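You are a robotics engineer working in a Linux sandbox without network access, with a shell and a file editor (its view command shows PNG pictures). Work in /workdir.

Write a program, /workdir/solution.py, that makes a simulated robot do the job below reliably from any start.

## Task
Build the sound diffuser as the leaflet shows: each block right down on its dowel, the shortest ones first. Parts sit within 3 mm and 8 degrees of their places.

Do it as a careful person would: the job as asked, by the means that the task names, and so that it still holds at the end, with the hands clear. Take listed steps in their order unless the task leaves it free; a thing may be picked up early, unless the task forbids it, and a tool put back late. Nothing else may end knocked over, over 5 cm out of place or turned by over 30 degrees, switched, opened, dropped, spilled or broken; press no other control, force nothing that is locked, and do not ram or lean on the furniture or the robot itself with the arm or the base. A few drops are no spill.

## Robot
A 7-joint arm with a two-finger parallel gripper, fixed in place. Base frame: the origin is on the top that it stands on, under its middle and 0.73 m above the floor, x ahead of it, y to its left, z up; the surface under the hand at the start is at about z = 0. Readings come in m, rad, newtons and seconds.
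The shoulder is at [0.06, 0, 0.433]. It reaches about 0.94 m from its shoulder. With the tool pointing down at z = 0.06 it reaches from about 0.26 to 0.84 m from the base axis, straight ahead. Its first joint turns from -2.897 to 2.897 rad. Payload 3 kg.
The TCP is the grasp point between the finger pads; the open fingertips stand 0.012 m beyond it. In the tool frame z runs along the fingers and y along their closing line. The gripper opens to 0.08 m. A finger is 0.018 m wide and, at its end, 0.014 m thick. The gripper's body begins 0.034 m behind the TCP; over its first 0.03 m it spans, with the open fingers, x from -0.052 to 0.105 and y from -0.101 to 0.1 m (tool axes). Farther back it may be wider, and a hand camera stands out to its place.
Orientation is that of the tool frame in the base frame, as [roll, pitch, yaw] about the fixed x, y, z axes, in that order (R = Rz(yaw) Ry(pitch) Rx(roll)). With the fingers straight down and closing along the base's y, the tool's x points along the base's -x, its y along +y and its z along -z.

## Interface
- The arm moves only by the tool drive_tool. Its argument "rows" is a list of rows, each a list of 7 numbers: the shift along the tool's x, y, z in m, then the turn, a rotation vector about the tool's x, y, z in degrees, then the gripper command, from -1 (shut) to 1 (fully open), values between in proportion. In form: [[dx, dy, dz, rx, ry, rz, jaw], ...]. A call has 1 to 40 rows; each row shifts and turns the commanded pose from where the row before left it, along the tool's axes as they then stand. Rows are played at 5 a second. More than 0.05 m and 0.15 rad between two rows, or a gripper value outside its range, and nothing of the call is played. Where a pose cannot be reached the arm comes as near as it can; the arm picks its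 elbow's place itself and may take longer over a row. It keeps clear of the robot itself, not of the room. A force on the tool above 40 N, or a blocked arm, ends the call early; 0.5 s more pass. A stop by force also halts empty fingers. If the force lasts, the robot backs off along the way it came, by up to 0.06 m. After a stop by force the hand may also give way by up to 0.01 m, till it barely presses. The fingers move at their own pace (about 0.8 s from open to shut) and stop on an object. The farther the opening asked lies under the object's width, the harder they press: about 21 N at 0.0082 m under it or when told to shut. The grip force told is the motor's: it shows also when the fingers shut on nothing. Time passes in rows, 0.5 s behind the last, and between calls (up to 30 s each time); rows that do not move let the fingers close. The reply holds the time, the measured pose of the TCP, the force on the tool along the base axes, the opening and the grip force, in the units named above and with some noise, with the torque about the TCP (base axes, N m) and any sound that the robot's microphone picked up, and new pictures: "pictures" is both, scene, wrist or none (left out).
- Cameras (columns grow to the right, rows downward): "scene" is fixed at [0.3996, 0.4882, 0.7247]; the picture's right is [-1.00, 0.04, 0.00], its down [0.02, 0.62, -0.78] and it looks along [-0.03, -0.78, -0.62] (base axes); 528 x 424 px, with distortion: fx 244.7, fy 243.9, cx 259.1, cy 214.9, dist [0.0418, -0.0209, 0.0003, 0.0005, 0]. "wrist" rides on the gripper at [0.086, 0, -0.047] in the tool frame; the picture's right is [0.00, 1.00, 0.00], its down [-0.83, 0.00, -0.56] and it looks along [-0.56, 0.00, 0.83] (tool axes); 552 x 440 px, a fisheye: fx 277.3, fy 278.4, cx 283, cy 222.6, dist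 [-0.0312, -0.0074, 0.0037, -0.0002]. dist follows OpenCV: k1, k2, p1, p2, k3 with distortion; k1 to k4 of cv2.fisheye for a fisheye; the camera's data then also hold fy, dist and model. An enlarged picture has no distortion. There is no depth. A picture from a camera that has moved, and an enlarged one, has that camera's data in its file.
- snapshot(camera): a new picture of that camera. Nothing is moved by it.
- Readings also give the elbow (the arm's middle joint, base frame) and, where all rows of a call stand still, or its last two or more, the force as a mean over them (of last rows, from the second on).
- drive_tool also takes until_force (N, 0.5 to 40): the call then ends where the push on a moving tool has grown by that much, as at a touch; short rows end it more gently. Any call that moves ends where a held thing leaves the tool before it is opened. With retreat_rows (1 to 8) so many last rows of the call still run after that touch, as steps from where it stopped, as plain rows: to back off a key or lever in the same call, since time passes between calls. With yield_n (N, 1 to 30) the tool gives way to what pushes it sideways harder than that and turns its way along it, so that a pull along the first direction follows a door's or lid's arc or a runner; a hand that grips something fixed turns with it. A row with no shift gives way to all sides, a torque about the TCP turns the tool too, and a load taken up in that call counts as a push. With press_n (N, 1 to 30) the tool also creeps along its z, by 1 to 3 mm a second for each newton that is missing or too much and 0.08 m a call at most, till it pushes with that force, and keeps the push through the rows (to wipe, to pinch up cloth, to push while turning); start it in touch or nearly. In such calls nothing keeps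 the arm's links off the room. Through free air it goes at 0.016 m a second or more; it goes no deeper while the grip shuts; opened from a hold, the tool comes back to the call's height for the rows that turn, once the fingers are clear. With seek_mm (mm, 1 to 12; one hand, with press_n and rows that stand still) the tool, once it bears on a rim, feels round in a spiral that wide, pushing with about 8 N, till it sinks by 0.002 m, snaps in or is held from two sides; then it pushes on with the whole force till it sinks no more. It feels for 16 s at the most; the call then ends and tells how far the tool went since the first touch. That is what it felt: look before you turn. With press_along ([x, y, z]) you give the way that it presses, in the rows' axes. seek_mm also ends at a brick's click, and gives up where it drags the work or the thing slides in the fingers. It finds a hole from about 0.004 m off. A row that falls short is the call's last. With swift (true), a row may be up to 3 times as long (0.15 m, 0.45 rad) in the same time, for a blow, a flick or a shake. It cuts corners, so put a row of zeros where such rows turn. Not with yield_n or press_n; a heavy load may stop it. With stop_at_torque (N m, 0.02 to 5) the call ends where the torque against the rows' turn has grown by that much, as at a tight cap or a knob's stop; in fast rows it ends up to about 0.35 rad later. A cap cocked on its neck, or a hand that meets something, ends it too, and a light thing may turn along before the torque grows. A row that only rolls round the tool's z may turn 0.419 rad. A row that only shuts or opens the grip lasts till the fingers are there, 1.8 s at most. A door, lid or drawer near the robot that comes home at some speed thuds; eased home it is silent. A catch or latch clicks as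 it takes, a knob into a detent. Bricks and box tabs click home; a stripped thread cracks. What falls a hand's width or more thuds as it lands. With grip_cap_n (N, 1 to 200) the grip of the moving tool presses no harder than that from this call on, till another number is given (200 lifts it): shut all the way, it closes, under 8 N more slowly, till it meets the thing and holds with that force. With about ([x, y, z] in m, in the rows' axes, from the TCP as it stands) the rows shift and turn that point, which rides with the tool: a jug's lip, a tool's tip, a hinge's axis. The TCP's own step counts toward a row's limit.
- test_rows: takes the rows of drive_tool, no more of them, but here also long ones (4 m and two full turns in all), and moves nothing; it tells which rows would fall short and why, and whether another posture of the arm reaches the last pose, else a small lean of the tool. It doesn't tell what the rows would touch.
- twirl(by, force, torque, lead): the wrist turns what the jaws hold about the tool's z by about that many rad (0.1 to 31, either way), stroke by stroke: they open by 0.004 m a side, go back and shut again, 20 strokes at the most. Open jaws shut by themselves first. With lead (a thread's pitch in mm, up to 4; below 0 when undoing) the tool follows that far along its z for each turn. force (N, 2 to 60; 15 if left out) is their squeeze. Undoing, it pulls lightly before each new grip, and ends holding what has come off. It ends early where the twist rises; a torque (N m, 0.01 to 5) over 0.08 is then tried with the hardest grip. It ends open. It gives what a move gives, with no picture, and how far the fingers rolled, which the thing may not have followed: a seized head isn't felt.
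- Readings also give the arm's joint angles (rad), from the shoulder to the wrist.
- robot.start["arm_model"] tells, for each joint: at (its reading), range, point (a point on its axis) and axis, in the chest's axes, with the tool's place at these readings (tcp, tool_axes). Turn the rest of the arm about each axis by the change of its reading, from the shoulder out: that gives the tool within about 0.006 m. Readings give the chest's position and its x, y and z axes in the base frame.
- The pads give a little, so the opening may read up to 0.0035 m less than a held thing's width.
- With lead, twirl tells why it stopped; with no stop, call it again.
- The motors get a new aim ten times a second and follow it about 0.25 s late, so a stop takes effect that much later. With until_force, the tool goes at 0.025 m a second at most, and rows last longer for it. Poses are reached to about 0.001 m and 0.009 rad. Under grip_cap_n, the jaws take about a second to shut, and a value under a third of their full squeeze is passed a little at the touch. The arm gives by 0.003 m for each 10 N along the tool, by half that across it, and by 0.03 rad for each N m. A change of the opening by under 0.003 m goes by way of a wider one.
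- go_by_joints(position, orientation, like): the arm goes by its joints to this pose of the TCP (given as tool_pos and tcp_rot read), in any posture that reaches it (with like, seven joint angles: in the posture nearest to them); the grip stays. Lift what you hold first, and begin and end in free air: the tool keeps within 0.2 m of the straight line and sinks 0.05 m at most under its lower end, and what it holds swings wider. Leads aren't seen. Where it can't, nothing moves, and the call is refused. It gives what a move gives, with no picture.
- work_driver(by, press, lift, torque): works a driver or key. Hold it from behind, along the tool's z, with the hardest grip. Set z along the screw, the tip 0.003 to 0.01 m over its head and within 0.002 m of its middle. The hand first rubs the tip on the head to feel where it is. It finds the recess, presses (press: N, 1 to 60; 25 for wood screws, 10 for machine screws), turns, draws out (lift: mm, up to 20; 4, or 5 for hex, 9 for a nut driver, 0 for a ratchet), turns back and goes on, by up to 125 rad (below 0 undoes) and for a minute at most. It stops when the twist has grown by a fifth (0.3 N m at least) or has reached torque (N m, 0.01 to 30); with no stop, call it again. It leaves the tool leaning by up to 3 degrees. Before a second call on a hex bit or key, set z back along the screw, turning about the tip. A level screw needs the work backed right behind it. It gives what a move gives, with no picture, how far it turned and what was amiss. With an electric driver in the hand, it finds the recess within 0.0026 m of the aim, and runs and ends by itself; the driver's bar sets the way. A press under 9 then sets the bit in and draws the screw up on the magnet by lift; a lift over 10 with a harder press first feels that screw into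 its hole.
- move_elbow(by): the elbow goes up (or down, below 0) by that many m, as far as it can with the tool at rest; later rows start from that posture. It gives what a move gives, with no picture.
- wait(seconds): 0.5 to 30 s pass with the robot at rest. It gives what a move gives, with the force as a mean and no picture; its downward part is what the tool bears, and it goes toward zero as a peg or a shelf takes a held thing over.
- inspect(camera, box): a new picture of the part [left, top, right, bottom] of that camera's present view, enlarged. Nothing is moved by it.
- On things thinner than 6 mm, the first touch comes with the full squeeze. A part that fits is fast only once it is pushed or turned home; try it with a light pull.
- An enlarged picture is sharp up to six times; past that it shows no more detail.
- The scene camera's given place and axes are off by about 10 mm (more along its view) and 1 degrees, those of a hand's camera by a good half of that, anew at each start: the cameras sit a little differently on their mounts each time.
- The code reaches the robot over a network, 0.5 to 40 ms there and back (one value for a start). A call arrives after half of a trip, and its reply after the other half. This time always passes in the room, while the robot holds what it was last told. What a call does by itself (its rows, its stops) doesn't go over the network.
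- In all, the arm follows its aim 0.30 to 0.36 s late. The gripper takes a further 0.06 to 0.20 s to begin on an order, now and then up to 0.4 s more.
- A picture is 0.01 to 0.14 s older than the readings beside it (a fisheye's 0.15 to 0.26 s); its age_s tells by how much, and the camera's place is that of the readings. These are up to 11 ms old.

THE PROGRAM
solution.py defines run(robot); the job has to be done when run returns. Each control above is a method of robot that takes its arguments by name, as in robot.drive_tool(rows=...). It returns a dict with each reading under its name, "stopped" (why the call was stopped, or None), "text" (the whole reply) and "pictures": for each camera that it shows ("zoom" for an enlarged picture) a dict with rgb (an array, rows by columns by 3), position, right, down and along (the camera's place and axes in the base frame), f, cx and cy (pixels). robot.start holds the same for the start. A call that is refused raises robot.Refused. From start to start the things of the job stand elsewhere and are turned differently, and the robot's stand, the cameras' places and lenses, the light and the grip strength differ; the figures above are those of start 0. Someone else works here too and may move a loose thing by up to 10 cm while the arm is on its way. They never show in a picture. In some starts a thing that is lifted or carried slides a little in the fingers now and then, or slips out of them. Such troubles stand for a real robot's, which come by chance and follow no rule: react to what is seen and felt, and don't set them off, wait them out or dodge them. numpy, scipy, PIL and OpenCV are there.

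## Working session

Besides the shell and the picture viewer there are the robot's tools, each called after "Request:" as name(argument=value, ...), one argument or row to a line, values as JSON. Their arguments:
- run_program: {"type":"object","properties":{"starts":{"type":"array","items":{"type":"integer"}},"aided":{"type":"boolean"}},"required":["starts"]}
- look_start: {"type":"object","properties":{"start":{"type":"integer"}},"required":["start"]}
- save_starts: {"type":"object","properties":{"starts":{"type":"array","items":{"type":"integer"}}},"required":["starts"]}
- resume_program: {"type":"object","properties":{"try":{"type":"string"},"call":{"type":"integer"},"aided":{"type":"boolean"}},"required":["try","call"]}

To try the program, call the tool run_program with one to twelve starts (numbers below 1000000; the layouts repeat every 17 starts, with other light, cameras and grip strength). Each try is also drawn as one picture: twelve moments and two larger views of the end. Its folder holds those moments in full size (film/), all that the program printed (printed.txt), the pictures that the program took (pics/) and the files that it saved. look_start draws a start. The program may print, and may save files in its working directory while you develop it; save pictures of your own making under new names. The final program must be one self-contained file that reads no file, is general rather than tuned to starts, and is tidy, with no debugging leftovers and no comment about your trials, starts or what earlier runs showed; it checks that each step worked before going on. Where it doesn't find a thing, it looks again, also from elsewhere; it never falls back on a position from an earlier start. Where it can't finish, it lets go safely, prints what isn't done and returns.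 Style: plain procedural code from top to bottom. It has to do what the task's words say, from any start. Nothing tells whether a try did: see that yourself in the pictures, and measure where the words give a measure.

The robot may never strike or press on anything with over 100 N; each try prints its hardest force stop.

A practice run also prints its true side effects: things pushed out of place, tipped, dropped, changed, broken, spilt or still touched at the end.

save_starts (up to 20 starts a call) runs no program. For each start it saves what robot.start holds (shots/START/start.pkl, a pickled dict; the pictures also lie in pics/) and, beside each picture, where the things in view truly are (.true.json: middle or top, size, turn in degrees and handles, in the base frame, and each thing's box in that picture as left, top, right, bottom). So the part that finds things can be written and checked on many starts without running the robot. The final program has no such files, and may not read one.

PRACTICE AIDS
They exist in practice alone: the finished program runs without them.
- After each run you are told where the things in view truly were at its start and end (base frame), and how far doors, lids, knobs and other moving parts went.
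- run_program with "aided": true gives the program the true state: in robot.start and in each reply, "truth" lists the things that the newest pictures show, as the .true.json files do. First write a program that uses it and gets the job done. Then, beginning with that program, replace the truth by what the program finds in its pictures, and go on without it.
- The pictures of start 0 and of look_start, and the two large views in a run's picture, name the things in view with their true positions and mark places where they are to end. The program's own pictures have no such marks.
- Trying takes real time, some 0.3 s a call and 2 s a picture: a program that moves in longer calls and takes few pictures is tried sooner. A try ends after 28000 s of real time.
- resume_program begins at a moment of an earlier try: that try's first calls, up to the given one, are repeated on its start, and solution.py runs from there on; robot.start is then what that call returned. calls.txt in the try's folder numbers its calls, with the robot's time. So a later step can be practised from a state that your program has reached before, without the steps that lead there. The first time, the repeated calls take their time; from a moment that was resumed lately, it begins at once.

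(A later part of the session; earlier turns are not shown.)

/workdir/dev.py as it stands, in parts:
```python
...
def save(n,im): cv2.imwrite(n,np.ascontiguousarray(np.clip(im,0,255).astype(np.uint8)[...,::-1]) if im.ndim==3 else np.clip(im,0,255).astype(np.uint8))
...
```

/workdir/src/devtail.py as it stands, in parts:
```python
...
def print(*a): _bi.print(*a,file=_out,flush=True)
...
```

Request:
run_program(
  starts=[146,147,148,149,150,151,152,153,154,155,156,157],
  aided=false,
)

```text
start 146: the program ran to its end; ended at 1376 s after 822 calls; force stops 0; side effects: none; picture: runs/032_start146/film.png
truly, at the start (base frame, m): cream diffuser block middle [0.322, 0.075, 0.024], turned -132.0 degrees; cream diffuser block middle [0.272, 0.024, 0.024], turned -136.0 degrees; cream diffuser block middle [0.221, -0.027, 0.024], turned -138.0 degrees; teal diffuser block middle [0.371, 0.027, 0.037], turned -139.0 degrees; teal diffuser block middle [0.32, -0.024, 0.037], turned -130.0 degrees; teal diffuser block middle [0.269, -0.075, 0.037], turned -133.0 degrees; teal diffuser block middle [0.419, -0.021, 0.037], turned -137.0 degrees; orange diffuser block middle [0.001, -0.246, 0.049], turned -140.0 degrees; orange diffuser block middle [-0.052, -0.396, 0.049], turned -137.0 degrees; brown diffuser block middle [-0.001, -0.345, 0.062], turned -134.0 degrees; brown diffuser block middle [0.05, -0.294, 0.062], turned -137.0 degrees; brown diffuser block middle [-0.004, -0.444, 0.062], turned -137.0 degrees; brown diffuser block middle [0.047, -0.393, 0.062], turned -137.0 degrees; diffuser leaflet middle [0.46, -0.118, 0.148], turned -135.0 degrees
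truly, at the end (base frame, m): cream diffuser block middle [0.398, 0.255, 0.033], turned -136.0 degrees; cream diffuser block middle [0.286, 0.312, 0.033], turned -45.0 degrees; cream diffuser block middle [0.285, 0.256, 0.033], turned -45.0 degrees; teal diffuser block middle [0.342, 0.312, 0.046], turned -136.0 degrees; teal diffuser block middle [0.313, 0.227, 0.046], turned -135.0 degrees; teal diffuser block middle [0.228, 0.256, 0.046], turned -46.0 degrees; teal diffuser block middle [0.37, 0.227, 0.046], turned -45.0 degrees; orange diffuser block middle [0.37, 0.283, 0.058], turned 44.0 degrees; orange diffuser block middle [0.313, 0.284, 0.058], turned 44.0 degrees; orange diffuser block middle [0.257, 0.284, 0.058], turned 134.0 degrees; orange diffuser block middle [0.312, 0.17, 0.058], turned -46.0 degrees; brown diffuser block middle [0.341, 0.199, 0.071], turned 45.0 degrees; brown diffuser block middle [0.256, 0.228, 0.071], turned -136.0 degrees; brown diffuser block middle [0.314, 0.34, 0.071], turned -45.0 degrees; brown diffuser block middle [0.341, 0.255, 0.071], turned 44.0 degrees; diffuser back plate middle [0.313, 0.255, 0.017], turned -46.0 degrees
truly, parts that move: sliding door slides from 0 (shut) to 970 (open) mm: 970 at the start, 970 to 970 on the way, 970 at the end
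Setback: the cream part slipped out of the fingers.
Setback: the cream part slipped out of the fingers.
Setback: the cream part slipped out of the fingers.
Setback: a block is no longer where it was.
Setback: the orange part slipped out of the fingers.
Setback: no clear route was found.
Setback: the brown part slipped out of the fingers.
Setback: the brown part slipped out of the fingers.
Setback: the brown part slipped out of the fingers.
Setback: the brown part slipped out of the fingers.
Done: every block sits on its dowel.

start 147: the program ran to its end; ended at 1127 s after 693 calls; force stops 0; side effects: none; picture: runs/032_start147/film.png
truly, at the start (base frame, m): cream diffuser block middle [0.322, 0.075, 0.024], turned -132.0 degrees; cream diffuser block middle [0.272, 0.024, 0.024], turned -136.0 degrees; cream diffuser block middle [0.221, -0.027, 0.024], turned -138.0 degrees; teal diffuser block middle [0.371, 0.027, 0.037], turned -139.0 degrees; teal diffuser block middle [0.32, -0.024, 0.037], turned -130.0 degrees; teal diffuser block middle [0.269, -0.075, 0.037], turned -133.0 degrees; teal diffuser block middle [0.419, -0.021, 0.037], turned -137.0 degrees; orange diffuser block middle [-0.049, -0.297, 0.049], turned -132.0 degrees; orange diffuser block middle [0.001, -0.246, 0.049], turned -140.0 degrees; orange diffuser block middle [-0.052, -0.396, 0.049], turned -137.0 degrees; brown diffuser block middle [-0.001, -0.345, 0.062], turned -134.0 degrees; brown diffuser block middle [0.05, -0.294, 0.062], turned -137.0 degrees; brown diffuser block middle [-0.004, -0.444, 0.062], turned -137.0 degrees; brown diffuser block middle [0.047, -0.393, 0.062], turned -137.0 degrees; sliding door middle [0.325, -0.368, 0.311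], slid to 0.97 (shut 0.0, open 0.97); diffuser leaflet middle [0.46, -0.118, 0.148], turned -135.0 degrees
truly, at the end (base frame, m): cream diffuser block middle [0.397, 0.268, 0.033], turned -135.0 degrees; cream diffuser block middle [0.283, 0.322, 0.033], turned -44.0 degrees; cream diffuser block middle [0.284, 0.265, 0.033], turned 136.0 degrees; teal diffuser block middle [0.369, 0.239, 0.046], turned -134.0 degrees; teal diffuser block middle [0.313, 0.238, 0.046], turned -134.0 degrees; teal diffuser block middle [0.228, 0.265, 0.046], turned -44.0 degrees; teal diffuser block middle [0.34, 0.323, 0.046], turned -45.0 degrees; orange diffuser block middle [0.368, 0.295, 0.058], turned -44.0 degrees; orange diffuser block middle [0.311, 0.294, 0.058], turned 46.0 degrees; orange diffuser block middle [0.256, 0.293, 0.058], turned -44.0 degrees; orange diffuser block middle [0.313, 0.181, 0.058], turned -44.0 degrees; brown diffuser block middle [0.256, 0.237, 0.071], turned 46.0 degrees; brown diffuser block middle [0.342, 0.21, 0.071], turned 46.0 degrees; brown diffuser block middle [0.311, 0.351, 0.071], turned -44.0 degrees; brown diffuser block middle [0.341, 0.266, 0.071], turned -45.0 degrees; diffuser back plate middle [0.312, 0.266, 0.017], turned -44.0 degrees
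truly, parts that move: sliding door slides from 0 (shut) to 970 (open) mm: 970 at the start, 970 to 970 on the way, 970 at the end
Setback: the fingers did not close on the cream part.
Setback: the teal part slipped out of the fingers.
Setback: the orange part slipped out of the fingers.
Setback: the brown part slipped out of the fingers.
Setback: the brown part slipped out of the fingers.
Done: every block sits on its dowel.

start 148: the program ran to its end; ended at 944 s after 588 calls; force stops 0; side effects: none; picture: runs/032_start148/film.png
truly, at the start (base frame, m): cream diffuser block middle [0.322, 0.075, 0.024], turned -132.0 degrees; cream diffuser block middle [0.272, 0.024, 0.024], turned -136.0 degrees; cream diffuser block middle [0.221, -0.027, 0.024], turned -138.0 degrees; teal diffuser block middle [0.371, 0.027, 0.037], turned -139.0 degrees; teal diffuser block middle [0.32, -0.024, 0.037], turned -130.0 degrees; teal diffuser block middle [0.269, -0.075, 0.037], turned -133.0 degrees; teal diffuser block middle [0.419, -0.021, 0.037], turned -137.0 degrees; orange diffuser block middle [-0.1, -0.348, 0.049], turned -138.0 degrees; orange diffuser block middle [-0.049, -0.297, 0.049], turned -132.0 degrees; orange diffuser block middle [0.001, -0.246, 0.049], turned -140.0 degrees; orange diffuser block middle [-0.052, -0.396, 0.049], turned -137.0 degrees; brown diffuser block middle [-0.001, -0.345, 0.062], turned -134.0 degrees; brown diffuser block middle [0.05, -0.294, 0.062], turned -137.0 degrees; brown diffuser block middle [-0.004, -0.444, 0.062], turned -137.0 degrees; brown diffuser block middle [0.047, -0.393, 0.062], turned -137.0 degrees; sliding door middle [0.325, -0.368, 0.311], slid to 0.97 (shut 0.0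, open 0.97)
truly, at the end (base frame, m): cream diffuser block middle [0.398, 0.253, 0.033], turned -135.0 degrees; cream diffuser block middle [0.284, 0.309, 0.033], turned -44.0 degrees; cream diffuser block middle [0.285, 0.252, 0.033], turned 135.0 degrees; teal diffuser block middle [0.37, 0.225, 0.046], turned -135.0 degrees; teal diffuser block middle [0.314, 0.224, 0.046], turned -135.0 degrees; teal diffuser block middle [0.229, 0.252, 0.046], turned -44.0 degrees; teal diffuser block middle [0.341, 0.309, 0.046], turned -45.0 degrees; orange diffuser block middle [0.37, 0.281, 0.058], turned 45.0 degrees; orange diffuser block middle [0.313, 0.281, 0.058], turned 45.0 degrees; orange diffuser block middle [0.257, 0.28, 0.058], turned -45.0 degrees; orange diffuser block middle [0.314, 0.168, 0.058], turned -44.0 degrees; brown diffuser block middle [0.342, 0.196, 0.071], turned 45.0 degrees; brown diffuser block middle [0.257, 0.223, 0.071], turned 45.0 degrees; brown diffuser block middle [0.312, 0.337, 0.071], turned 45.0 degrees; brown diffuser block middle [0.341, 0.253, 0.071], turned 45.0 degrees; diffuser back plate middle [0.313, 0.252, 0.017], turned -45.0 degrees
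truly, parts that move: sliding door slides from 0 (shut) to 970 (open) mm: 970 at the start, 970 to 970 on the way, 970 at the end
Done: every block sits on its dowel.

start 149: the program ran to its end; ended at 984 s after 596 calls; force stops 0; side effects: none; picture: runs/032_start149/film.png
truly, at the start (base frame, m): cream diffuser block middle [0.322, 0.075, 0.024], turned -132.0 degrees; cream diffuser block middle [0.272, 0.024, 0.024], turned -136.0 degrees; cream diffuser block middle [0.221, -0.027, 0.024], turned -138.0 degrees; teal diffuser block middle [0.371, 0.027, 0.037], turned -139.0 degrees; teal diffuser block middle [0.32, -0.024, 0.037], turned -130.0 degrees; teal diffuser block middle [0.269, -0.075, 0.037], turned -133.0 degrees; teal diffuser block middle [0.419, -0.021, 0.037], turned -137.0 degrees; orange diffuser block middle [-0.049, -0.297, 0.049], turned -132.0 degrees; orange diffuser block middle [0.001, -0.246, 0.049], turned -140.0 degrees; orange diffuser block middle [-0.052, -0.396, 0.049], turned -137.0 degrees; brown diffuser block middle [-0.001, -0.345, 0.062], turned -134.0 degrees; brown diffuser block middle [0.05, -0.294, 0.062], turned -137.0 degrees; brown diffuser block middle [-0.004, -0.444, 0.062], turned -137.0 degrees; brown diffuser block middle [0.047, -0.393, 0.062], turned -137.0 degrees; sliding door middle [0.325, -0.368, 0.311], slid to 0.97 (shut 0.0, open 0.97); diffuser leaflet middle [0.46, -0.118, 0.148], turned -135.0 degrees
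truly, at the end (base frame, m): cream diffuser block middle [0.395, 0.252, 0.033], turned -135.0 degrees; cream diffuser block middle [0.282, 0.309, 0.033], turned -45.0 degrees; cream diffuser block middle [0.282, 0.252, 0.033], turned 135.0 degrees; teal diffuser block middle [0.367, 0.224, 0.046], turned -136.0 degrees; teal diffuser block middle [0.31, 0.224, 0.046], turned -135.0 degrees; teal diffuser block middle [0.225, 0.252, 0.046], turned -45.0 degrees; teal diffuser block middle [0.338, 0.309, 0.046], turned -45.0 degrees; orange diffuser block middle [0.367, 0.28, 0.058], turned 45.0 degrees; orange diffuser block middle [0.31, 0.28, 0.058], turned 45.0 degrees; orange diffuser block middle [0.254, 0.28, 0.058], turned -45.0 degrees; orange diffuser block middle [0.31, 0.167, 0.058], turned -45.0 degrees; brown diffuser block middle [0.339, 0.195, 0.071], turned 45.0 degrees; brown diffuser block middle [0.254, 0.224, 0.071], turned -45.0 degrees; brown diffuser block middle [0.31, 0.337, 0.071], turned 45.0 degrees; brown diffuser block middle [0.338, 0.252, 0.071], turned 45.0 degrees; diffuser back plate middle [0.31, 0.252, 0.017], turned -45.0 degrees
truly, parts that move: sliding door slides from 0 (shut) to 970 (open) mm: 970 at the start, 970 to 970 on the way, 970 at the end
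Setback: the cream part slipped out of the fingers.
Done: every block sits on its dowel.

start 150: the program ran to its end; ended at 1207 s after 714 calls; force stops 0; side effects: none; picture: runs/032_start150/film.png
truly, at the start (base frame, m): cream diffuser block middle [0.322, 0.075, 0.024], turned -132.0 degrees; cream diffuser block middle [0.272, 0.024, 0.024], turned -136.0 degrees; cream diffuser block middle [0.221, -0.027, 0.024], turned -138.0 degrees; teal diffuser block middle [0.371, 0.027, 0.037], turned -139.0 degrees; teal diffuser block middle [0.32, -0.024, 0.037], turned -130.0 degrees; teal diffuser block middle [0.269, -0.075, 0.037], turned -133.0 degrees; teal diffuser block middle [0.419, -0.021, 0.037], turned -137.0 degrees; orange diffuser block middle [-0.1, -0.348, 0.049], turned -138.0 degrees; orange diffuser block middle [-0.049, -0.297, 0.049], turned -132.0 degrees; orange diffuser block middle [0.001, -0.246, 0.049], turned -140.0 degrees; orange diffuser block middle [-0.052, -0.396, 0.049], turned -137.0 degrees; brown diffuser block middle [-0.001, -0.345, 0.062], turned -134.0 degrees; brown diffuser block middle [0.05, -0.294, 0.062], turned -137.0 degrees; brown diffuser block middle [-0.004, -0.444, 0.062], turned -137.0 degrees; brown diffuser block middle [0.047, -0.393, 0.062], turned -137.0 degrees; sliding door middle [0.325, -0.368, 0.311], slid to 0.97 (shut 0.0, open 0.97)
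truly, at the end (base frame, m): cream diffuser block middle [0.401, 0.26, 0.033], turned -134.0 degrees; cream diffuser block middle [0.288, 0.316, 0.033], turned -45.0 degrees; cream diffuser block middle [0.289, 0.259, 0.033], turned 135.0 degrees; teal diffuser block middle [0.373, 0.232, 0.046], turned -134.0 degrees; teal diffuser block middle [0.317, 0.231, 0.046], turned -134.0 degrees; teal diffuser block middle [0.232, 0.259, 0.046], turned -45.0 degrees; teal diffuser block middle [0.344, 0.316, 0.046], turned -44.0 degrees; orange diffuser block middle [0.373, 0.288, 0.058], turned 46.0 degrees; orange diffuser block middle [0.316, 0.287, 0.058], turned 45.0 degrees; orange diffuser block middle [0.26, 0.287, 0.058], turned -45.0 degrees; orange diffuser block middle [0.317, 0.174, 0.058], turned 45.0 degrees; brown diffuser block middle [0.26, 0.231, 0.071], turned 45.0 degrees; brown diffuser block middle [0.345, 0.259, 0.071], turned -44.0 degrees; brown diffuser block middle [0.316, 0.344, 0.071], turned 45.0 degrees; brown diffuser block middle [0.345, 0.203, 0.071], turned -135.0 degrees; diffuser back plate middle [0.316, 0.259, 0.017], turned -45.0 degrees
truly, parts that move: sliding door slides from 0 (shut) to 970 (open) mm: 970 at the start, 970 to 970 on the way, 970 at the end
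Setback: the brown part slipped out of the fingers.
Setback: the brown part slipped out of the fingers.
Setback: a block is no longer where it was.
Done: every block sits on its dowel.

start 151: the program ran to its end; ended at 954 s after 603 calls; force stops 0; side effects: none; picture: runs/032_start151/film.png
truly, at the start (base frame, m): cream diffuser block middle [0.322, 0.075, 0.024], turned -132.0 degrees; cream diffuser block middle [0.272, 0.024, 0.024], turned -136.0 degrees; cream diffuser block middle [0.221, -0.027, 0.024], turned -138.0 degrees; teal diffuser block middle [0.371, 0.027, 0.037], turned -139.0 degrees; teal diffuser block middle [0.32, -0.024, 0.037], turned -130.0 degrees; teal diffuser block middle [0.269, -0.075, 0.037], turned -133.0 degrees; teal diffuser block middle [0.419, -0.021, 0.037], turned -137.0 degrees; orange diffuser block middle [-0.049, -0.297, 0.049], turned -132.0 degrees; orange diffuser block middle [0.001, -0.246, 0.049], turned -140.0 degrees; orange diffuser block middle [-0.052, -0.396, 0.049], turned -137.0 degrees; brown diffuser block middle [-0.001, -0.345, 0.062], turned -134.0 degrees; brown diffuser block middle [0.049, -0.294, 0.062], turned -137.0 degrees; brown diffuser block middle [-0.004, -0.444, 0.062], turned -137.0 degrees; brown diffuser block middle [0.047, -0.393, 0.062], turned -137.0 degrees; sliding door middle [0.324, -0.368, 0.311], slid to 0.97 (shut 0.0, open 0.97); diffuser leaflet middle [0.46, -0.118, 0.148], turned -135.0 degrees
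truly, at the end (base frame, m): cream diffuser block middle [0.398, 0.252, 0.033], turned -45.0 degrees; cream diffuser block middle [0.284, 0.308, 0.033], turned -45.0 degrees; cream diffuser block middle [0.286, 0.251, 0.033], turned 137.0 degrees; teal diffuser block middle [0.37, 0.224, 0.046], turned -135.0 degrees; teal diffuser block middle [0.229, 0.25, 0.046], turned -44.0 degrees; teal diffuser block middle [0.314, 0.223, 0.046], turned -44.0 degrees; teal diffuser block middle [0.341, 0.308, 0.046], turned -45.0 degrees; orange diffuser block middle [0.37, 0.28, 0.058], turned 46.0 degrees; orange diffuser block middle [0.314, 0.279, 0.058], turned 46.0 degrees; orange diffuser block middle [0.257, 0.279, 0.058], turned -44.0 degrees; orange diffuser block middle [0.315, 0.167, 0.058], turned 46.0 degrees; brown diffuser block middle [0.343, 0.195, 0.071], turned 46.0 degrees; brown diffuser block middle [0.257, 0.222, 0.071], turned 46.0 degrees; brown diffuser block middle [0.313, 0.336, 0.071], turned 46.0 degrees; brown diffuser block middle [0.342, 0.252, 0.071], turned -44.0 degrees; diffuser back plate middle [0.314, 0.251, 0.017], turned -44.0 degrees
truly, parts that move: sliding door slides from 0 (shut) to 970 (open) mm: 970 at the start, 970 to 970 on the way, 970 at the end
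Setback: a block is no longer where it was.
Done: every block sits on its dowel.

start 152: the program ran to its end; ended at 955 s after 594 calls; force stops 0; side effects: none; picture: runs/032_start152/film.png
truly, at the start (base frame, m): cream diffuser block middle [0.322, 0.075, 0.024], turned -132.0 degrees; cream diffuser block middle [0.272, 0.024, 0.024], turned -136.0 degrees; cream diffuser block middle [0.221, -0.027, 0.024], turned -138.0 degrees; teal diffuser block middle [0.371, 0.027, 0.037], turned -139.0 degrees; teal diffuser block middle [0.32, -0.024, 0.037], turned -130.0 degrees; teal diffuser block middle [0.269, -0.075, 0.037], turned -133.0 degrees; teal diffuser block middle [0.419, -0.021, 0.037], turned -137.0 degrees; orange diffuser block middle [-0.049, -0.297, 0.049], turned -132.0 degrees; orange diffuser block middle [0.001, -0.246, 0.049], turned -140.0 degrees; orange diffuser block middle [-0.052, -0.396, 0.049], turned -137.0 degrees; brown diffuser block middle [-0.001, -0.345, 0.062], turned -134.0 degrees; brown diffuser block middle [0.049, -0.294, 0.062], turned -137.0 degrees; brown diffuser block middle [-0.004, -0.444, 0.062], turned -137.0 degrees; brown diffuser block middle [0.047, -0.393, 0.062], turned -137.0 degrees; sliding door middle [0.324, -0.368, 0.311], slid to 0.97 (shut 0.0, open 0.97); diffuser leaflet middle [0.46, -0.118, 0.148], turned -135.0 degrees
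truly, at the end (base frame, m): cream diffuser block middle [0.399, 0.254, 0.033], turned -135.0 degrees; cream diffuser block middle [0.286, 0.311, 0.033], turned -45.0 degrees; cream diffuser block middle [0.286, 0.255, 0.033], turned -135.0 degrees; teal diffuser block middle [0.371, 0.227, 0.046], turned -136.0 degrees; teal diffuser block middle [0.314, 0.226, 0.046], turned -135.0 degrees; teal diffuser block middle [0.229, 0.255, 0.046], turned -45.0 degrees; teal diffuser block middle [0.343, 0.311, 0.046], turned -45.0 degrees; orange diffuser block middle [0.371, 0.283, 0.058], turned 44.0 degrees; orange diffuser block middle [0.314, 0.283, 0.058], turned 45.0 degrees; orange diffuser block middle [0.258, 0.283, 0.058], turned -45.0 degrees; orange diffuser block middle [0.314, 0.17, 0.058], turned 45.0 degrees; brown diffuser block middle [0.342, 0.198, 0.071], turned 45.0 degrees; brown diffuser block middle [0.257, 0.226, 0.071], turned 45.0 degrees; brown diffuser block middle [0.314, 0.34, 0.071], turned -45.0 degrees; brown diffuser block middle [0.342, 0.255, 0.071], turned 45.0 degrees; diffuser back plate middle [0.314, 0.255, 0.017], turned -45.0 degrees
truly, parts that move: sliding door slides from 0 (shut) to 970 (open) mm: 970 at the start, 970 to 970 on the way, 970 at the end
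Setback: a block is no longer where it was.
Done: every block sits on its dowel.

start 153: the program ran to its end; ended at 990 s after 592 calls; force stops 0; side effects: none; picture: runs/032_start153/film.png
truly, at the start (base frame, m): cream diffuser block middle [0.322, 0.075, 0.024], turned -132.0 degrees; cream diffuser block middle [0.272, 0.024, 0.024], turned -136.0 degrees; cream diffuser block middle [0.221, -0.027, 0.024], turned -138.0 degrees; teal diffuser block middle [0.371, 0.027, 0.037], turned -139.0 degrees; teal diffuser block middle [0.32, -0.024, 0.037], turned -130.0 degrees; teal diffuser block middle [0.269, -0.075, 0.037], turned -133.0 degrees; teal diffuser block middle [0.419, -0.021, 0.037], turned -137.0 degrees; orange diffuser block middle [-0.109, -0.361, 0.049], turned -139.0 degrees; orange diffuser block middle [-0.049, -0.297, 0.049], turned -132.0 degrees; orange diffuser block middle [0.001, -0.246, 0.049], turned -140.0 degrees; orange diffuser block middle [-0.052, -0.396, 0.049], turned -137.0 degrees; brown diffuser block middle [-0.001, -0.345, 0.062], turned -134.0 degrees; brown diffuser block middle [0.05, -0.294, 0.062], turned -137.0 degrees; brown diffuser block middle [-0.004, -0.444, 0.062], turned -137.0 degrees; brown diffuser block middle [0.047, -0.393, 0.062], turned -137.0 degrees; sliding door middle [0.325, -0.368, 0.311], slid to 0.97 (shut 0.0, open 0.97)
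truly, at the end (base frame, m): cream diffuser block middle [0.312, 0.338, 0.033], turned -135.0 degrees; cream diffuser block middle [0.256, 0.224, 0.033], turned -45.0 degrees; cream diffuser block middle [0.312, 0.224, 0.033], turned -135.0 degrees; teal diffuser block middle [0.341, 0.309, 0.046], turned -45.0 degrees; teal diffuser block middle [0.341, 0.253, 0.046], turned -135.0 degrees; teal diffuser block middle [0.313, 0.168, 0.046], turned -45.0 degrees; teal diffuser block middle [0.256, 0.281, 0.046], turned -45.0 degrees; orange diffuser block middle [0.284, 0.309, 0.058], turned -45.0 degrees; orange diffuser block middle [0.284, 0.252, 0.058], turned 45.0 degrees; orange diffuser block middle [0.285, 0.196, 0.058], turned -45.0 degrees; orange diffuser block middle [0.398, 0.253, 0.058], turned 45.0 degrees; brown diffuser block middle [0.369, 0.281, 0.071], turned -45.0 degrees; brown diffuser block middle [0.341, 0.197, 0.071], turned -45.0 degrees; brown diffuser block middle [0.228, 0.252, 0.071], turned 46.0 degrees; brown diffuser block middle [0.313, 0.281, 0.071], turned 45.0 degrees; diffuser back plate middle [0.312, 0.253, 0.017], turned 45.0 degrees
truly, parts that move: sliding door slides from 0 (shut) to 970 (open) mm: 970 at the start, 970 to 970 on the way, 970 at the end
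Setback: the teal part slipped out of the fingers.
Done: every block sits on its dowel.

start 154: the program ran to its end; ended at 971 s after 611 calls; force stops 0; side effects: none; picture: runs/032_start154/film.png
truly, at the start (base frame, m): cream diffuser block middle [0.322, 0.075, 0.024], turned -132.0 degrees; cream diffuser block middle [0.272, 0.024, 0.024], turned -136.0 degrees; cream diffuser block middle [0.221, -0.027, 0.024], turned -138.0 degrees; teal diffuser block middle [0.371, 0.027, 0.037], turned -139.0 degrees; teal diffuser block middle [0.32, -0.024, 0.037], turned -130.0 degrees; teal diffuser block middle [0.269, -0.075, 0.037], turned -133.0 degrees; teal diffuser block middle [0.419, -0.021, 0.037], turned -137.0 degrees; orange diffuser block middle [-0.049, -0.297, 0.049], turned -132.0 degrees; orange diffuser block middle [0.001, -0.246, 0.049], turned -140.0 degrees; orange diffuser block middle [-0.052, -0.396, 0.049], turned -137.0 degrees; brown diffuser block middle [-0.001, -0.345, 0.062], turned -134.0 degrees; brown diffuser block middle [0.05, -0.294, 0.062], turned -137.0 degrees; brown diffuser block middle [0.0, -0.461, 0.062], turned -28.0 degrees; brown diffuser block middle [0.047, -0.393, 0.062], turned -137.0 degrees; diffuser leaflet middle [0.46, -0.118, 0.148], turned -135.0 degrees; sliding door middle [0.325, -0.368, 0.311], slid to 0.97 (shut 0.0, open 0.97)
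truly, at the end (base frame, m): cream diffuser block middle [0.397, 0.253, 0.033], turned -45.0 degrees; cream diffuser block middle [0.284, 0.31, 0.033], turned -45.0 degrees; cream diffuser block middle [0.284, 0.253, 0.033], turned -135.0 degrees; teal diffuser block middle [0.369, 0.224, 0.046], turned -135.0 degrees; teal diffuser block middle [0.313, 0.225, 0.046], turned -45.0 degrees; teal diffuser block middle [0.228, 0.253, 0.046], turned -45.0 degrees; teal diffuser block middle [0.341, 0.309, 0.046], turned -45.0 degrees; orange diffuser block middle [0.37, 0.281, 0.058], turned -135.0 degrees; orange diffuser block middle [0.313, 0.281, 0.058], turned 45.0 degrees; orange diffuser block middle [0.313, 0.168, 0.058], turned -45.0 degrees; orange diffuser block middle [0.257, 0.281, 0.058], turned 45.0 degrees; brown diffuser block middle [0.341, 0.196, 0.071], turned 45.0 degrees; brown diffuser block middle [0.256, 0.224, 0.071], turned 45.0 degrees; brown diffuser block middle [0.313, 0.338, 0.071], turned 135.0 degrees; brown diffuser block middle [0.341, 0.253, 0.071], turned -45.0 degrees; diffuser back plate middle [0.313, 0.253, 0.017], turned -45.0 degrees
truly, parts that move: sliding door slides from 0 (shut) to 970 (open) mm: 970 at the start, 970 to 970 on the way, 970 at the end
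Setback: a block is no longer where it was.
Done: every block sits on its dowel.

start 155: the program ran to its end; ended at 1161 s after 722 calls; force stops 0; side effects: none; picture: runs/032_start155/film.png
truly, at the start (base frame, m): cream diffuser block middle [0.322, 0.075, 0.024], turned -132.0 degrees; cream diffuser block middle [0.272, 0.024, 0.024], turned -136.0 degrees; cream diffuser block middle [0.221, -0.027, 0.024], turned -138.0 degrees; teal diffuser block middle [0.398, 0.043, 0.037], turned 138.0 degrees; teal diffuser block middle [0.32, -0.024, 0.037], turned -130.0 degrees; teal diffuser block middle [0.269, -0.075, 0.037], turned -133.0 degrees; teal diffuser block middle [0.445, 0.006, 0.037], turned -112.0 degrees; orange diffuser block middle [-0.1, -0.348, 0.049], turned -138.0 degrees; orange diffuser block middle [-0.049, -0.297, 0.049], turned -132.0 degrees; orange diffuser block middle [0.001, -0.246, 0.049], turned -140.0 degrees; orange diffuser block middle [-0.052, -0.396, 0.049], turned -137.0 degrees; brown diffuser block middle [-0.001, -0.345, 0.062], turned -134.0 degrees; brown diffuser block middle [0.05, -0.294, 0.062], turned -137.0 degrees; brown diffuser block middle [-0.021, -0.451, 0.062], turned -171.0 degrees; brown diffuser block middle [0.047, -0.393, 0.062], turned -137.0 degrees; sliding door middle [0.325, -0.368, 0.311], slid to 0.97 (shut 0.0, open 0.97)
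truly, at the end (base frame, m): cream diffuser block middle [0.4, 0.251, 0.033], turned -135.0 degrees; cream diffuser block middle [0.287, 0.308, 0.033], turned -45.0 degrees; cream diffuser block middle [0.287, 0.251, 0.033], turned 135.0 degrees; teal diffuser block middle [0.372, 0.223, 0.046], turned -135.0 degrees; teal diffuser block middle [0.315, 0.223, 0.046], turned -135.0 degrees; teal diffuser block middle [0.23, 0.251, 0.046], turned -45.0 degrees; teal diffuser block middle [0.343, 0.308, 0.046], turned -45.0 degrees; orange diffuser block middle [0.372, 0.28, 0.058], turned 45.0 degrees; orange diffuser block middle [0.315, 0.28, 0.058], turned 45.0 degrees; orange diffuser block middle [0.259, 0.28, 0.058], turned -45.0 degrees; orange diffuser block middle [0.315, 0.166, 0.058], turned -45.0 degrees; brown diffuser block middle [0.343, 0.195, 0.071], turned 45.0 degrees; brown diffuser block middle [0.259, 0.223, 0.071], turned 45.0 degrees; brown diffuser block middle [0.315, 0.336, 0.071], turned -45.0 degrees; brown diffuser block middle [0.343, 0.252, 0.071], turned -45.0 degrees; diffuser back plate middle [0.315, 0.251, 0.017], turned -45.0 degrees
truly, parts that move: sliding door slides from 0 (shut) to 970 (open) mm: 970 at the start, 970 to 970 on the way, 970 at the end
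Setback: the orange part slipped out of the fingers.
Setback: the orange part slipped out of the fingers.
Setback: no clear route was found.
Setback: no clear route was found.
Setback: no clear route was found.
Setback: the brown part slipped out of the fingers.
Done: every block sits on its dowel.

start 156: the program ran to its end; ended at 969 s after 580 calls; force stops 0; side effects: none; picture: runs/032_start156/film.png
truly, at the start (base frame, m): cream diffuser block middle [0.322, 0.075, 0.024], turned -132.0 degrees; cream diffuser block middle [0.272, 0.024, 0.024], turned -136.0 degrees; cream diffuser block middle [0.221, -0.027, 0.024], turned -138.0 degrees; teal diffuser block middle [0.356, 0.016, 0.037], turned 138.0 degrees; teal diffuser block middle [0.32, -0.024, 0.037], turned -130.0 degrees; teal diffuser block middle [0.269, -0.075, 0.037], turned -133.0 degrees; teal diffuser block middle [0.419, -0.021, 0.037], turned -137.0 degrees; orange diffuser block middle [-0.049, -0.297, 0.049], turned -132.0 degrees; orange diffuser block middle [0.001, -0.246, 0.049], turned -140.0 degrees; orange diffuser block middle [-0.052, -0.396, 0.049], turned -137.0 degrees; brown diffuser block middle [-0.001, -0.345, 0.062], turned -134.0 degrees; brown diffuser block middle [0.05, -0.294, 0.062], turned -137.0 degrees; brown diffuser block middle [-0.004, -0.444, 0.062], turned -137.0 degrees; brown diffuser block middle [0.047, -0.393, 0.062], turned -137.0 degrees; sliding door middle [0.325, -0.368, 0.311], slid to 0.97 (shut 0.0, open 0.97); diffuser back plate middle [0.159, -0.185, 0.026], turned -135.0 degrees
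truly, at the end (base frame, m): cream diffuser block middle [0.396, 0.252, 0.033], turned -45.0 degrees; cream diffuser block middle [0.283, 0.309, 0.033], turned -45.0 degrees; cream diffuser block middle [0.283, 0.252, 0.033], turned 135.0 degrees; teal diffuser block middle [0.368, 0.224, 0.046], turned 135.0 degrees; teal diffuser block middle [0.312, 0.224, 0.046], turned -135.0 degrees; teal diffuser block middle [0.227, 0.252, 0.046], turned -45.0 degrees; teal diffuser block middle [0.34, 0.309, 0.046], turned -45.0 degrees; orange diffuser block middle [0.368, 0.28, 0.058], turned 45.0 degrees; orange diffuser block middle [0.311, 0.28, 0.058], turned 45.0 degrees; orange diffuser block middle [0.256, 0.28, 0.058], turned -46.0 degrees; orange diffuser block middle [0.312, 0.167, 0.058], turned -45.0 degrees; brown diffuser block middle [0.34, 0.196, 0.071], turned 45.0 degrees; brown diffuser block middle [0.255, 0.223, 0.071], turned -45.0 degrees; brown diffuser block middle [0.312, 0.337, 0.071], turned 45.0 degrees; brown diffuser block middle [0.34, 0.252, 0.071], turned 45.0 degrees; diffuser back plate middle [0.312, 0.252, 0.017], turned -45.0 degrees
truly, parts that move: sliding door slides from 0 (shut) to 970 (open) mm: 970 at the start, 970 to 970 on the way, 970 at the end
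Done: every block sits on its dowel.

start 157: the program ran to its end; ended at 1076 s after 659 calls; force stops 0; side effects: none; picture: runs/032_start157/film.png
truly, at the start (base frame, m): cream diffuser block middle [0.322, 0.075, 0.024], turned -132.0 degrees; cream diffuser block middle [0.272, 0.024, 0.024], turned -136.0 degrees; cream diffuser block middle [0.221, -0.027, 0.024], turned -138.0 degrees; teal diffuser block middle [0.371, 0.027, 0.037], turned -139.0 degrees; teal diffuser block middle [0.332, -0.028, 0.037], turned -8.0 degrees; teal diffuser block middle [0.269, -0.075, 0.037], turned -133.0 degrees; teal diffuser block middle [0.419, -0.021, 0.037], turned -137.0 degrees; orange diffuser block middle [-0.1, -0.348, 0.049], turned -138.0 degrees; orange diffuser block middle [-0.049, -0.297, 0.049], turned -132.0 degrees; orange diffuser block middle [0.001, -0.246, 0.049], turned -140.0 degrees; orange diffuser block middle [-0.052, -0.396, 0.049], turned -137.0 degrees; brown diffuser block middle [-0.001, -0.345, 0.062], turned -134.0 degrees; brown diffuser block middle [0.05, -0.294, 0.062], turned -137.0 degrees; brown diffuser block middle [-0.004, -0.444, 0.062], turned -137.0 degrees; brown diffuser block middle [0.047, -0.393, 0.062], turned -137.0 degrees; sliding door middle [0.325, -0.368, 0.311], slid to 0.97 (shut 0.0, open 0.97)
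truly, at the end (base frame, m): cream diffuser block middle [0.396, 0.251, 0.033], turned -136.0 degrees; cream diffuser block middle [0.284, 0.308, 0.033], turned -46.0 degrees; cream diffuser block middle [0.283, 0.252, 0.033], turned 134.0 degrees; teal diffuser block middle [0.368, 0.223, 0.046], turned -136.0 degrees; teal diffuser block middle [0.311, 0.223, 0.046], turned 44.0 degrees; teal diffuser block middle [0.227, 0.253, 0.046], turned -46.0 degrees; teal diffuser block middle [0.341, 0.308, 0.046], turned -46.0 degrees; orange diffuser block middle [0.368, 0.279, 0.058], turned 44.0 degrees; orange diffuser block middle [0.31, 0.167, 0.058], turned -46.0 degrees; orange diffuser block middle [0.312, 0.28, 0.058], turned 134.0 degrees; orange diffuser block middle [0.255, 0.281, 0.058], turned 44.0 degrees; brown diffuser block middle [0.339, 0.195, 0.071], turned 44.0 degrees; brown diffuser block middle [0.254, 0.225, 0.071], turned -46.0 degrees; brown diffuser block middle [0.313, 0.336, 0.071], turned 44.0 degrees; brown diffuser block middle [0.34, 0.252, 0.071], turned -46.0 degrees; diffuser back plate middle [0.311, 0.252, 0.017], turned -46.0 degrees
truly, parts that move: sliding door slides from 0 (shut) to 970 (open) mm: 970 at the start, 970 to 970 on the way, 970 at the end
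Setback: the cream part slipped out of the fingers.
Setback: the teal part slipped out of the fingers.
Setback: the orange part slipped out of the fingers.
Done: every block sits on its dowel.
```

View /workdir/runs/032_start146/film.png

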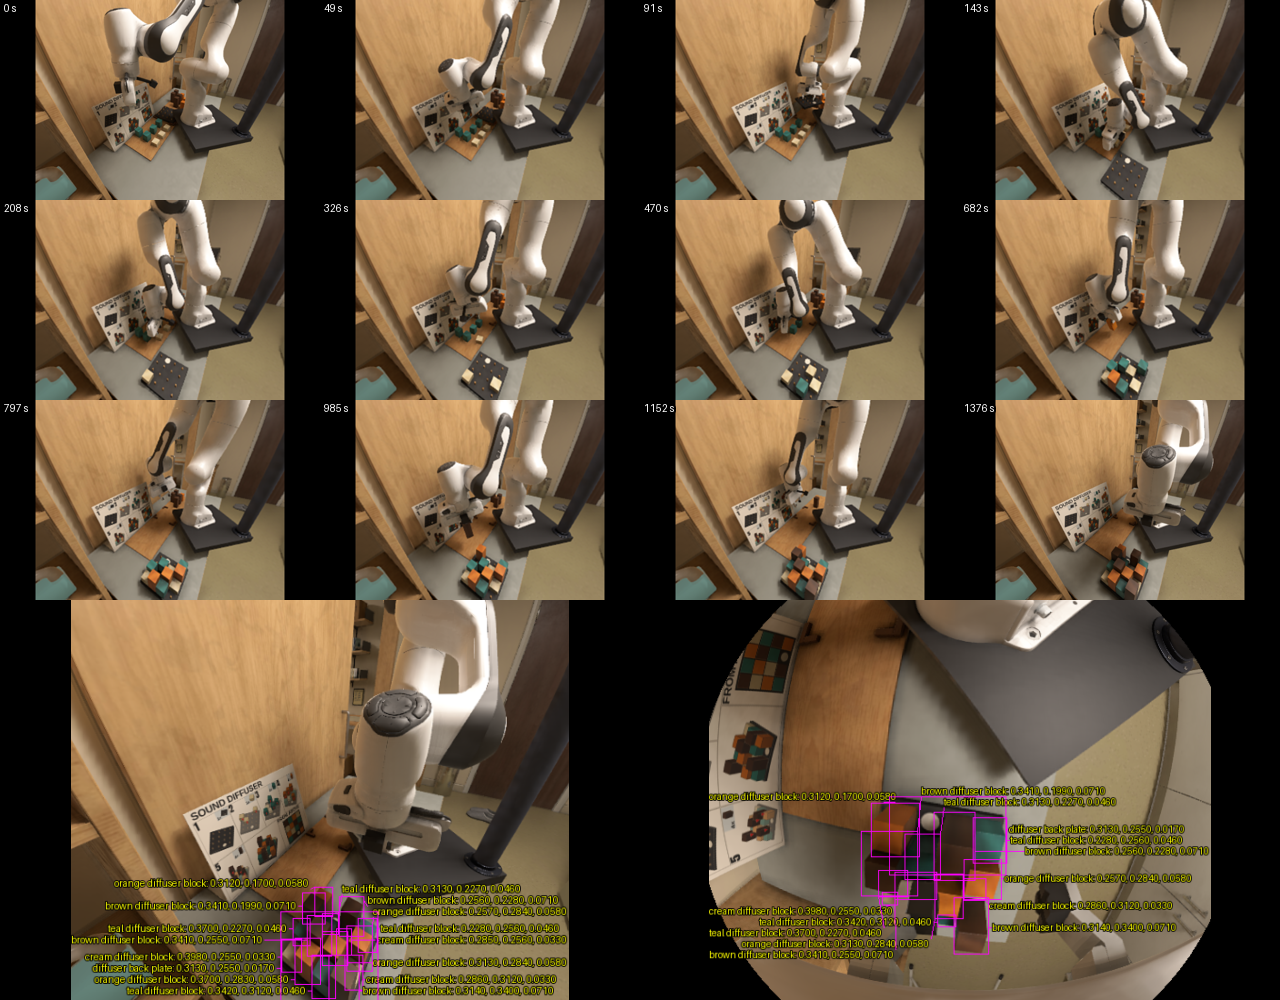

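```bash
cd /workdir && ls runs/032_start146 runs/032_start146/film && ls runs/032_start146/pics | wc -l && cmp solution.py runs/032_start146/solution.py && echo same; head -c 600 runs/032_start146/printed.txt; head -5 runs/032_start146/calls.txt
```

```text
runs/032_start146:
calls.txt
film
film.png
pics
printed.txt
solution.py

runs/032_start146/film:
00_0s.png
01_49s.png
02_91s.png
03_143s.png
04_208s.png
05_326s.png
06_470s.png
07_682s.png
08_797s.png
09_985s.png
10_1152s.png
11_1376s.png
216
same
Setback: the cream part slipped out of the fingers.
Setback: the cream part slipped out of the fingers.
Setback: the cream part slipped out of the fingers.
Setback: a block is no longer where it was.
Setback: the orange part slipped out of the fingers.
Setback: no clear route was found.
Setback: the brown part slipped out of the fingers.
Setback: the brown part slipped out of the fingers.
Setback: the brown part slipped out of the fingers.
Setback: the brown part slipped out of the fingers.
Done: every block sits on its dowel.
1 2.9 s drive_tool
2 4.3 s go_by_joints
3 5.3 s wait
4 5.3 s snapshot
5 7.0 s go_by_joints
```

```bash
cd /workdir && cat > chk032.py <<'E'
import numpy as np
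# x y z(mm) yaw; order: 3 cream, 4 teal, 4 orange, 4 brown, plate
D={146:"398 255 33 -136;286 312 33 -45;285 256 33 -45;342 312 46 -136;313 227 46 -135;228 256 46 -46;370 227 46 -45;370 283 58 44;313 284 58 44;257 284 58 134;312 170 58 -46;341 199 71 45;256 228 71 -136;314 340 71 -45;341 255 71 44;313 255 17 -46",
147:"397 268 33 -135;283 322 33 -44;284 265 33 136;369 239 46 -134;313 238 46 -134;228 265 46 -44;340 323 46 -45;368 295 58 -44;311 294 58 46;256 293 58 -44;313 181 58 -44;256 237 71 46;342 210 71 46;311 351 71 -44;341 266 71 -45;312 266 17 -44",
148:"398 253 33 -135;284 309 33 -44;285 252 33 135;370 225 46 -135;314 224 46 -135;229 252 46 -44;341 309 46 -45;370 281 58 45;313 281 58 45;257 280 58 -45;314 168 58 -44;342 196 71 45;257 223 71 45;312 337 71 45;341 253 71 45;313 252 17 -45",
149:"395 252 33 -135;282 309 33 -45;282 252 33 135;367 224 46 -136;310 224 46 -135;225 252 46 -45;338 309 46 -45;367 280 58 45;310 280 58 45;254 280 58 -45;310 167 58 -45;339 195 71 45;254 224 71 -45;310 337 71 45;338 252 71 45;310 252 17 -45",
150:"401 260 33 -134;288 316 33 -45;289 259 33 135;373 232 46 -134;317 231 46 -134;232 259 46 -45;344 316 46 -44;373 288 58 46;316 287 58 45;260 287 58 -45;317 174 58 45;260 231 71 45;345 259 71 -44;316 344 71 45;345 203 71 -135;316 259 17 -45",
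151:"398 252 33 -45;284 308 33 -45;286 251 33 137;370 224 46 -135;229 250 46 -44;314 223 46 -44;341 308 46 -45;370 280 58 46;314 279 58 46;257 279 58 -44;315 167 58 46;343 195 71 46;257 222 71 46;313 336 71 46;342 252 71 -44;314 251 17 -44",
152:"399 254 33 -135;286 311 33 -45;286 255 33 -135;371 227 46 -136;314 226 46 -135;229 255 46 -45;343 311 46 -45;371 283 58 44;314 283 58 45;258 283 58 -45;314 170 58 45;342 198 71 45;257 226 71 45;314 340 71 -45;342 255 71 45;314 255 17 -45",
153:"312 338 33 -135;256 224 33 -45;312 224 33 -135;341 309 46 -45;341 253 46 -135;313 168 46 -45;256 281 46 -45;284 309 58 -45;284 252 58 45;285 196 58 -45;398 253 58 45;369 281 71 -45;341 197 71 -45;228 252 71 46;313 281 71 45;312 253 17 45",
154:"397 253 33 -45;284 310 33 -45;284 253 33 -135;369 224 46 -135;313 225 46 -45;228 253 46 -45;341 309 46 -45;370 281 58 -135;313 281 58 45;313 168 58 -45;257 281 58 45;341 196 71 45;256 224 71 45;313 338 71 135;341 253 71 -45;313 253 17 -45",
155:"400 251 33 -135;287 308 33 -45;287 251 33 135;372 223 46 -135;315 223 46 -135;230 251 46 -45;343 308 46 -45;372 280 58 45;315 280 58 45;259 280 58 -45;315 166 58 -45;343 195 71 45;259 223 71 45;315 336 71 -45;343 252 71 -45;315 251 17 -45",
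156:"396 252 33 -45;283 309 33 -45;283 252 33 135;368 224 46 135;312 224 46 -135;227 252 46 -45;340 309 46 -45;368 280 58 45;311 280 58 45;256 280 58 -46;312 167 58 -45;340 196 71 45;255 223 71 -45;312 337 71 45;340 252 71 45;312 252 17 -45",
157:"396 251 33 -136;284 308 33 -46;283 252 33 134;368 223 46 -136;311 223 46 44;227 253 46 -46;341 308 46 -46;368 279 58 44;310 167 58 -46;312 280 58 134;255 281 58 44;339 195 71 44;254 225 71 -46;313 336 71 44;340 252 71 -46;311 252 17 -46"}
K="CCCTTTTOOOOBBBB"; H=dict(C=30,T=55,O=80,B=105)
for s,t in D.items():
    a=np.array([r.split() for r in t.split(';')],float); pl=a[-1]; b=a[:-1]
    th=np.radians(pl[3]); R=np.array([[np.cos(th),-np.sin(th)],[np.sin(th),np.cos(th)]])
    loc=(b[:,:2]-pl[:2])@R; idx=np.rint(loc/40+1.5).astype(int); off=np.linalg.norm(loc-(idx-1.5)*40,axis=1)
    g=np.full((4,4),'.'); 
    for k,(i,j) in zip(K,idx): g[3-j,i]=k
    dz=np.abs(b[:,2]-np.array([18+H[k]/2 for k in K])); dy=np.abs((b[:,3]-pl[3]+45)%90-45)
    print(s,'max xy %.1f mm  z %.1f mm  yaw %.0f'%(off.max(),dz.max(),dy.max()),'/'.join(''.join(r) for r in g))
E
python chk032.py; python - <<'E'
from PIL import Image
import glob
fs=sorted(glob.glob('/workdir/runs/032_start153/pics/*wrist.png'))
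print(len(fs),fs[:14],fs[-4:])
ims=[Image.open(f) for f in fs[3:7]+fs[-3:-1]]
W,Hh=ims[0].size
o=Image.new('RGB',(3*W,2*Hh))
for i,im in enumerate(ims): o.paste(im,((i%3)*W,(i//3)*Hh))
o.save('/workdir/chk153.png')
E
```

```text
146 max xy 1.6 mm  z 0.5 mm  yaw 1 BTOC/COBT/OCTB/TB.O
147 max xy 1.1 mm  z 0.5 mm  yaw 1 BTOC/COBT/OCTB/TB.O
148 max xy 1.4 mm  z 0.5 mm  yaw 1 BTOC/COBT/OCTB/TB.O
149 max xy 0.8 mm  z 0.5 mm  yaw 1 BTOC/COBT/OCTB/TB.O
150 max xy 1.4 mm  z 0.5 mm  yaw 1 BTOC/COBT/OCTB/TB.O
151 max xy 1.2 mm  z 0.5 mm  yaw 1 BTOC/COBT/OCTB/TB.O
152 max xy 1.0 mm  z 0.5 mm  yaw 1 BTOC/COBT/OCTB/TB.O
153 max xy 1.4 mm  z 0.5 mm  yaw 1 BTOC/COBT/OCTB/TB.O
154 max xy 0.9 mm  z 0.5 mm  yaw 0 BTOC/COBT/OCTB/TB.O
155 max xy 1.0 mm  z 0.5 mm  yaw 0 BTOC/COBT/OCTB/TB.O
156 max xy 1.0 mm  z 0.5 mm  yaw 1 BTOC/COBT/OCTB/TB.O
157 max xy 1.1 mm  z 0.5 mm  yaw 0 BTOC/COBT/OCTB/TB.O
71 ['/workdir/runs/032_start153/pics/000_wrist.png', '/workdir/runs/032_start153/pics/005_wrist.png', '/workdir/runs/032_start153/pics/008_wrist.png', '/workdir/runs/032_start153/pics/012_wrist.png', '/workdir/runs/032_start153/pics/015_wrist.png', '/workdir/runs/032_start153/pics/019_wrist.png', '/workdir/runs/032_start153/pics/022_wrist.png', '/workdir/runs/032_start153/pics/026_wrist.png', '/workdir/runs/032_start153/pics/030_wrist.png', '/workdir/runs/032_start153/pics/033_wrist.png', '/workdir/runs/032_start153/pics/038_wrist.png', '/workdir/runs/032_start153/pics/042_wrist.png', '/workdir/runs/032_start153/pics/046_wrist.png', '/workdir/runs/032_start153/pics/051_wrist.png'] ['/workdir/runs/032_start153/pics/638_wrist.png', '/workdir/runs/032_start153/pics/641_wrist.png', '/workdir/runs/032_start153/pics/644_wrist.png', '/workdir/runs/032_start153/pics/647_wrist.png']
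```

View /workdir/chk153.png

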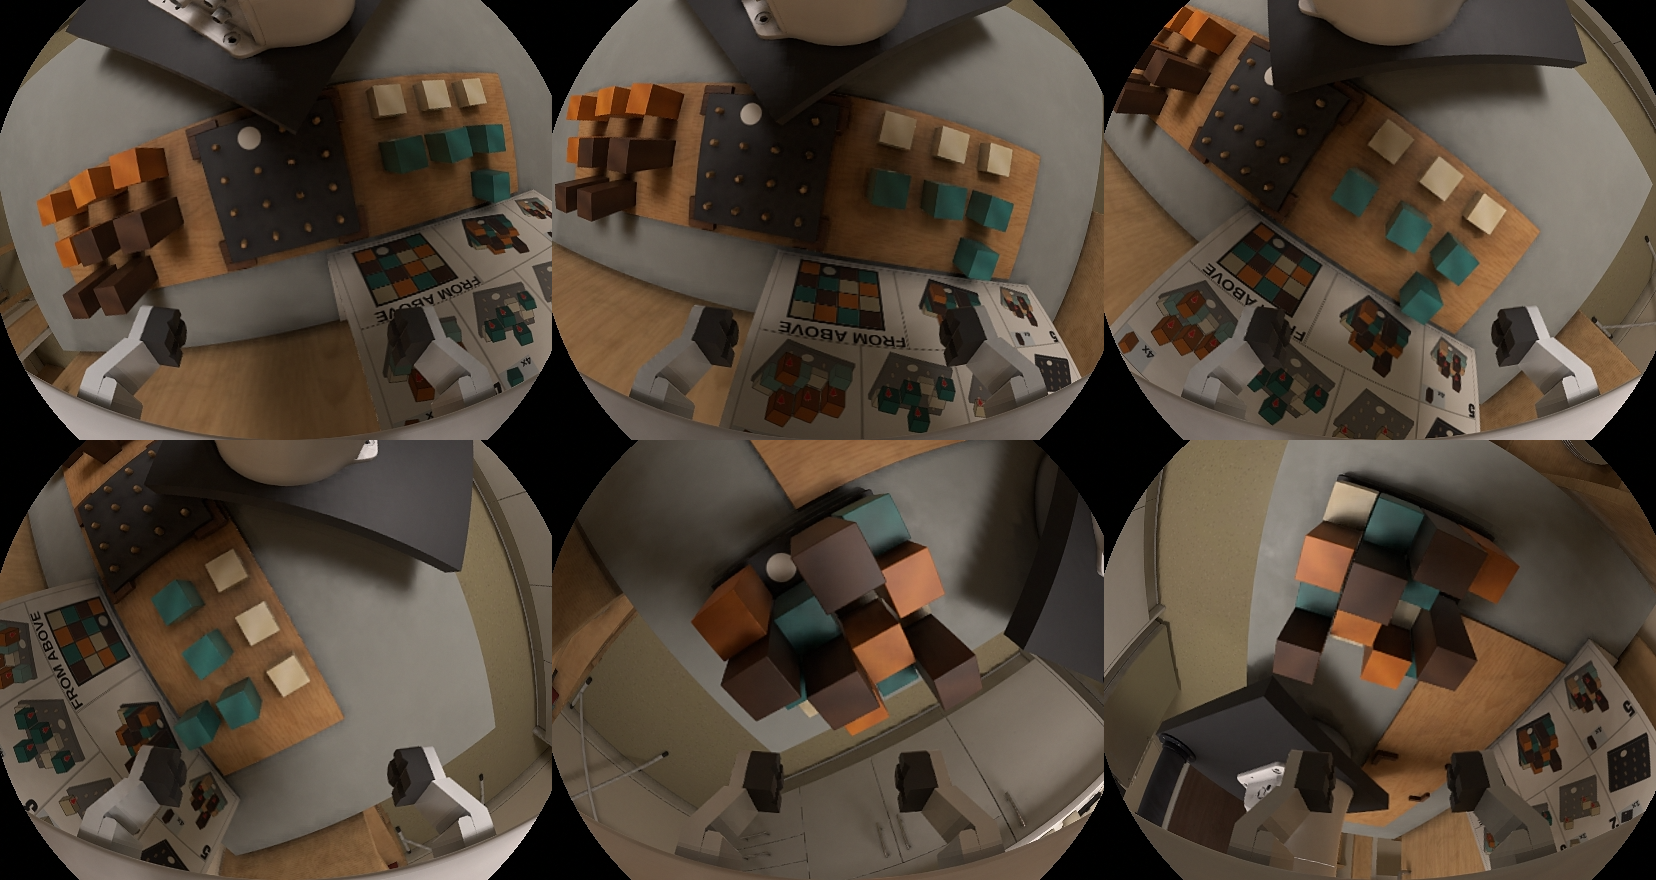

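```bash
cd /workdir && python - <<'E'
from PIL import Image, ImageEnhance
im=Image.open('runs/032_start153/pics/015_wrist.png').crop((215,235,355,350)).rotate(180).resize((840,690),Image.BICUBIC)
ImageEnhance.Brightness(im).enhance(1.8).save('chk_map.png')
E
```

```text
(no output)
```

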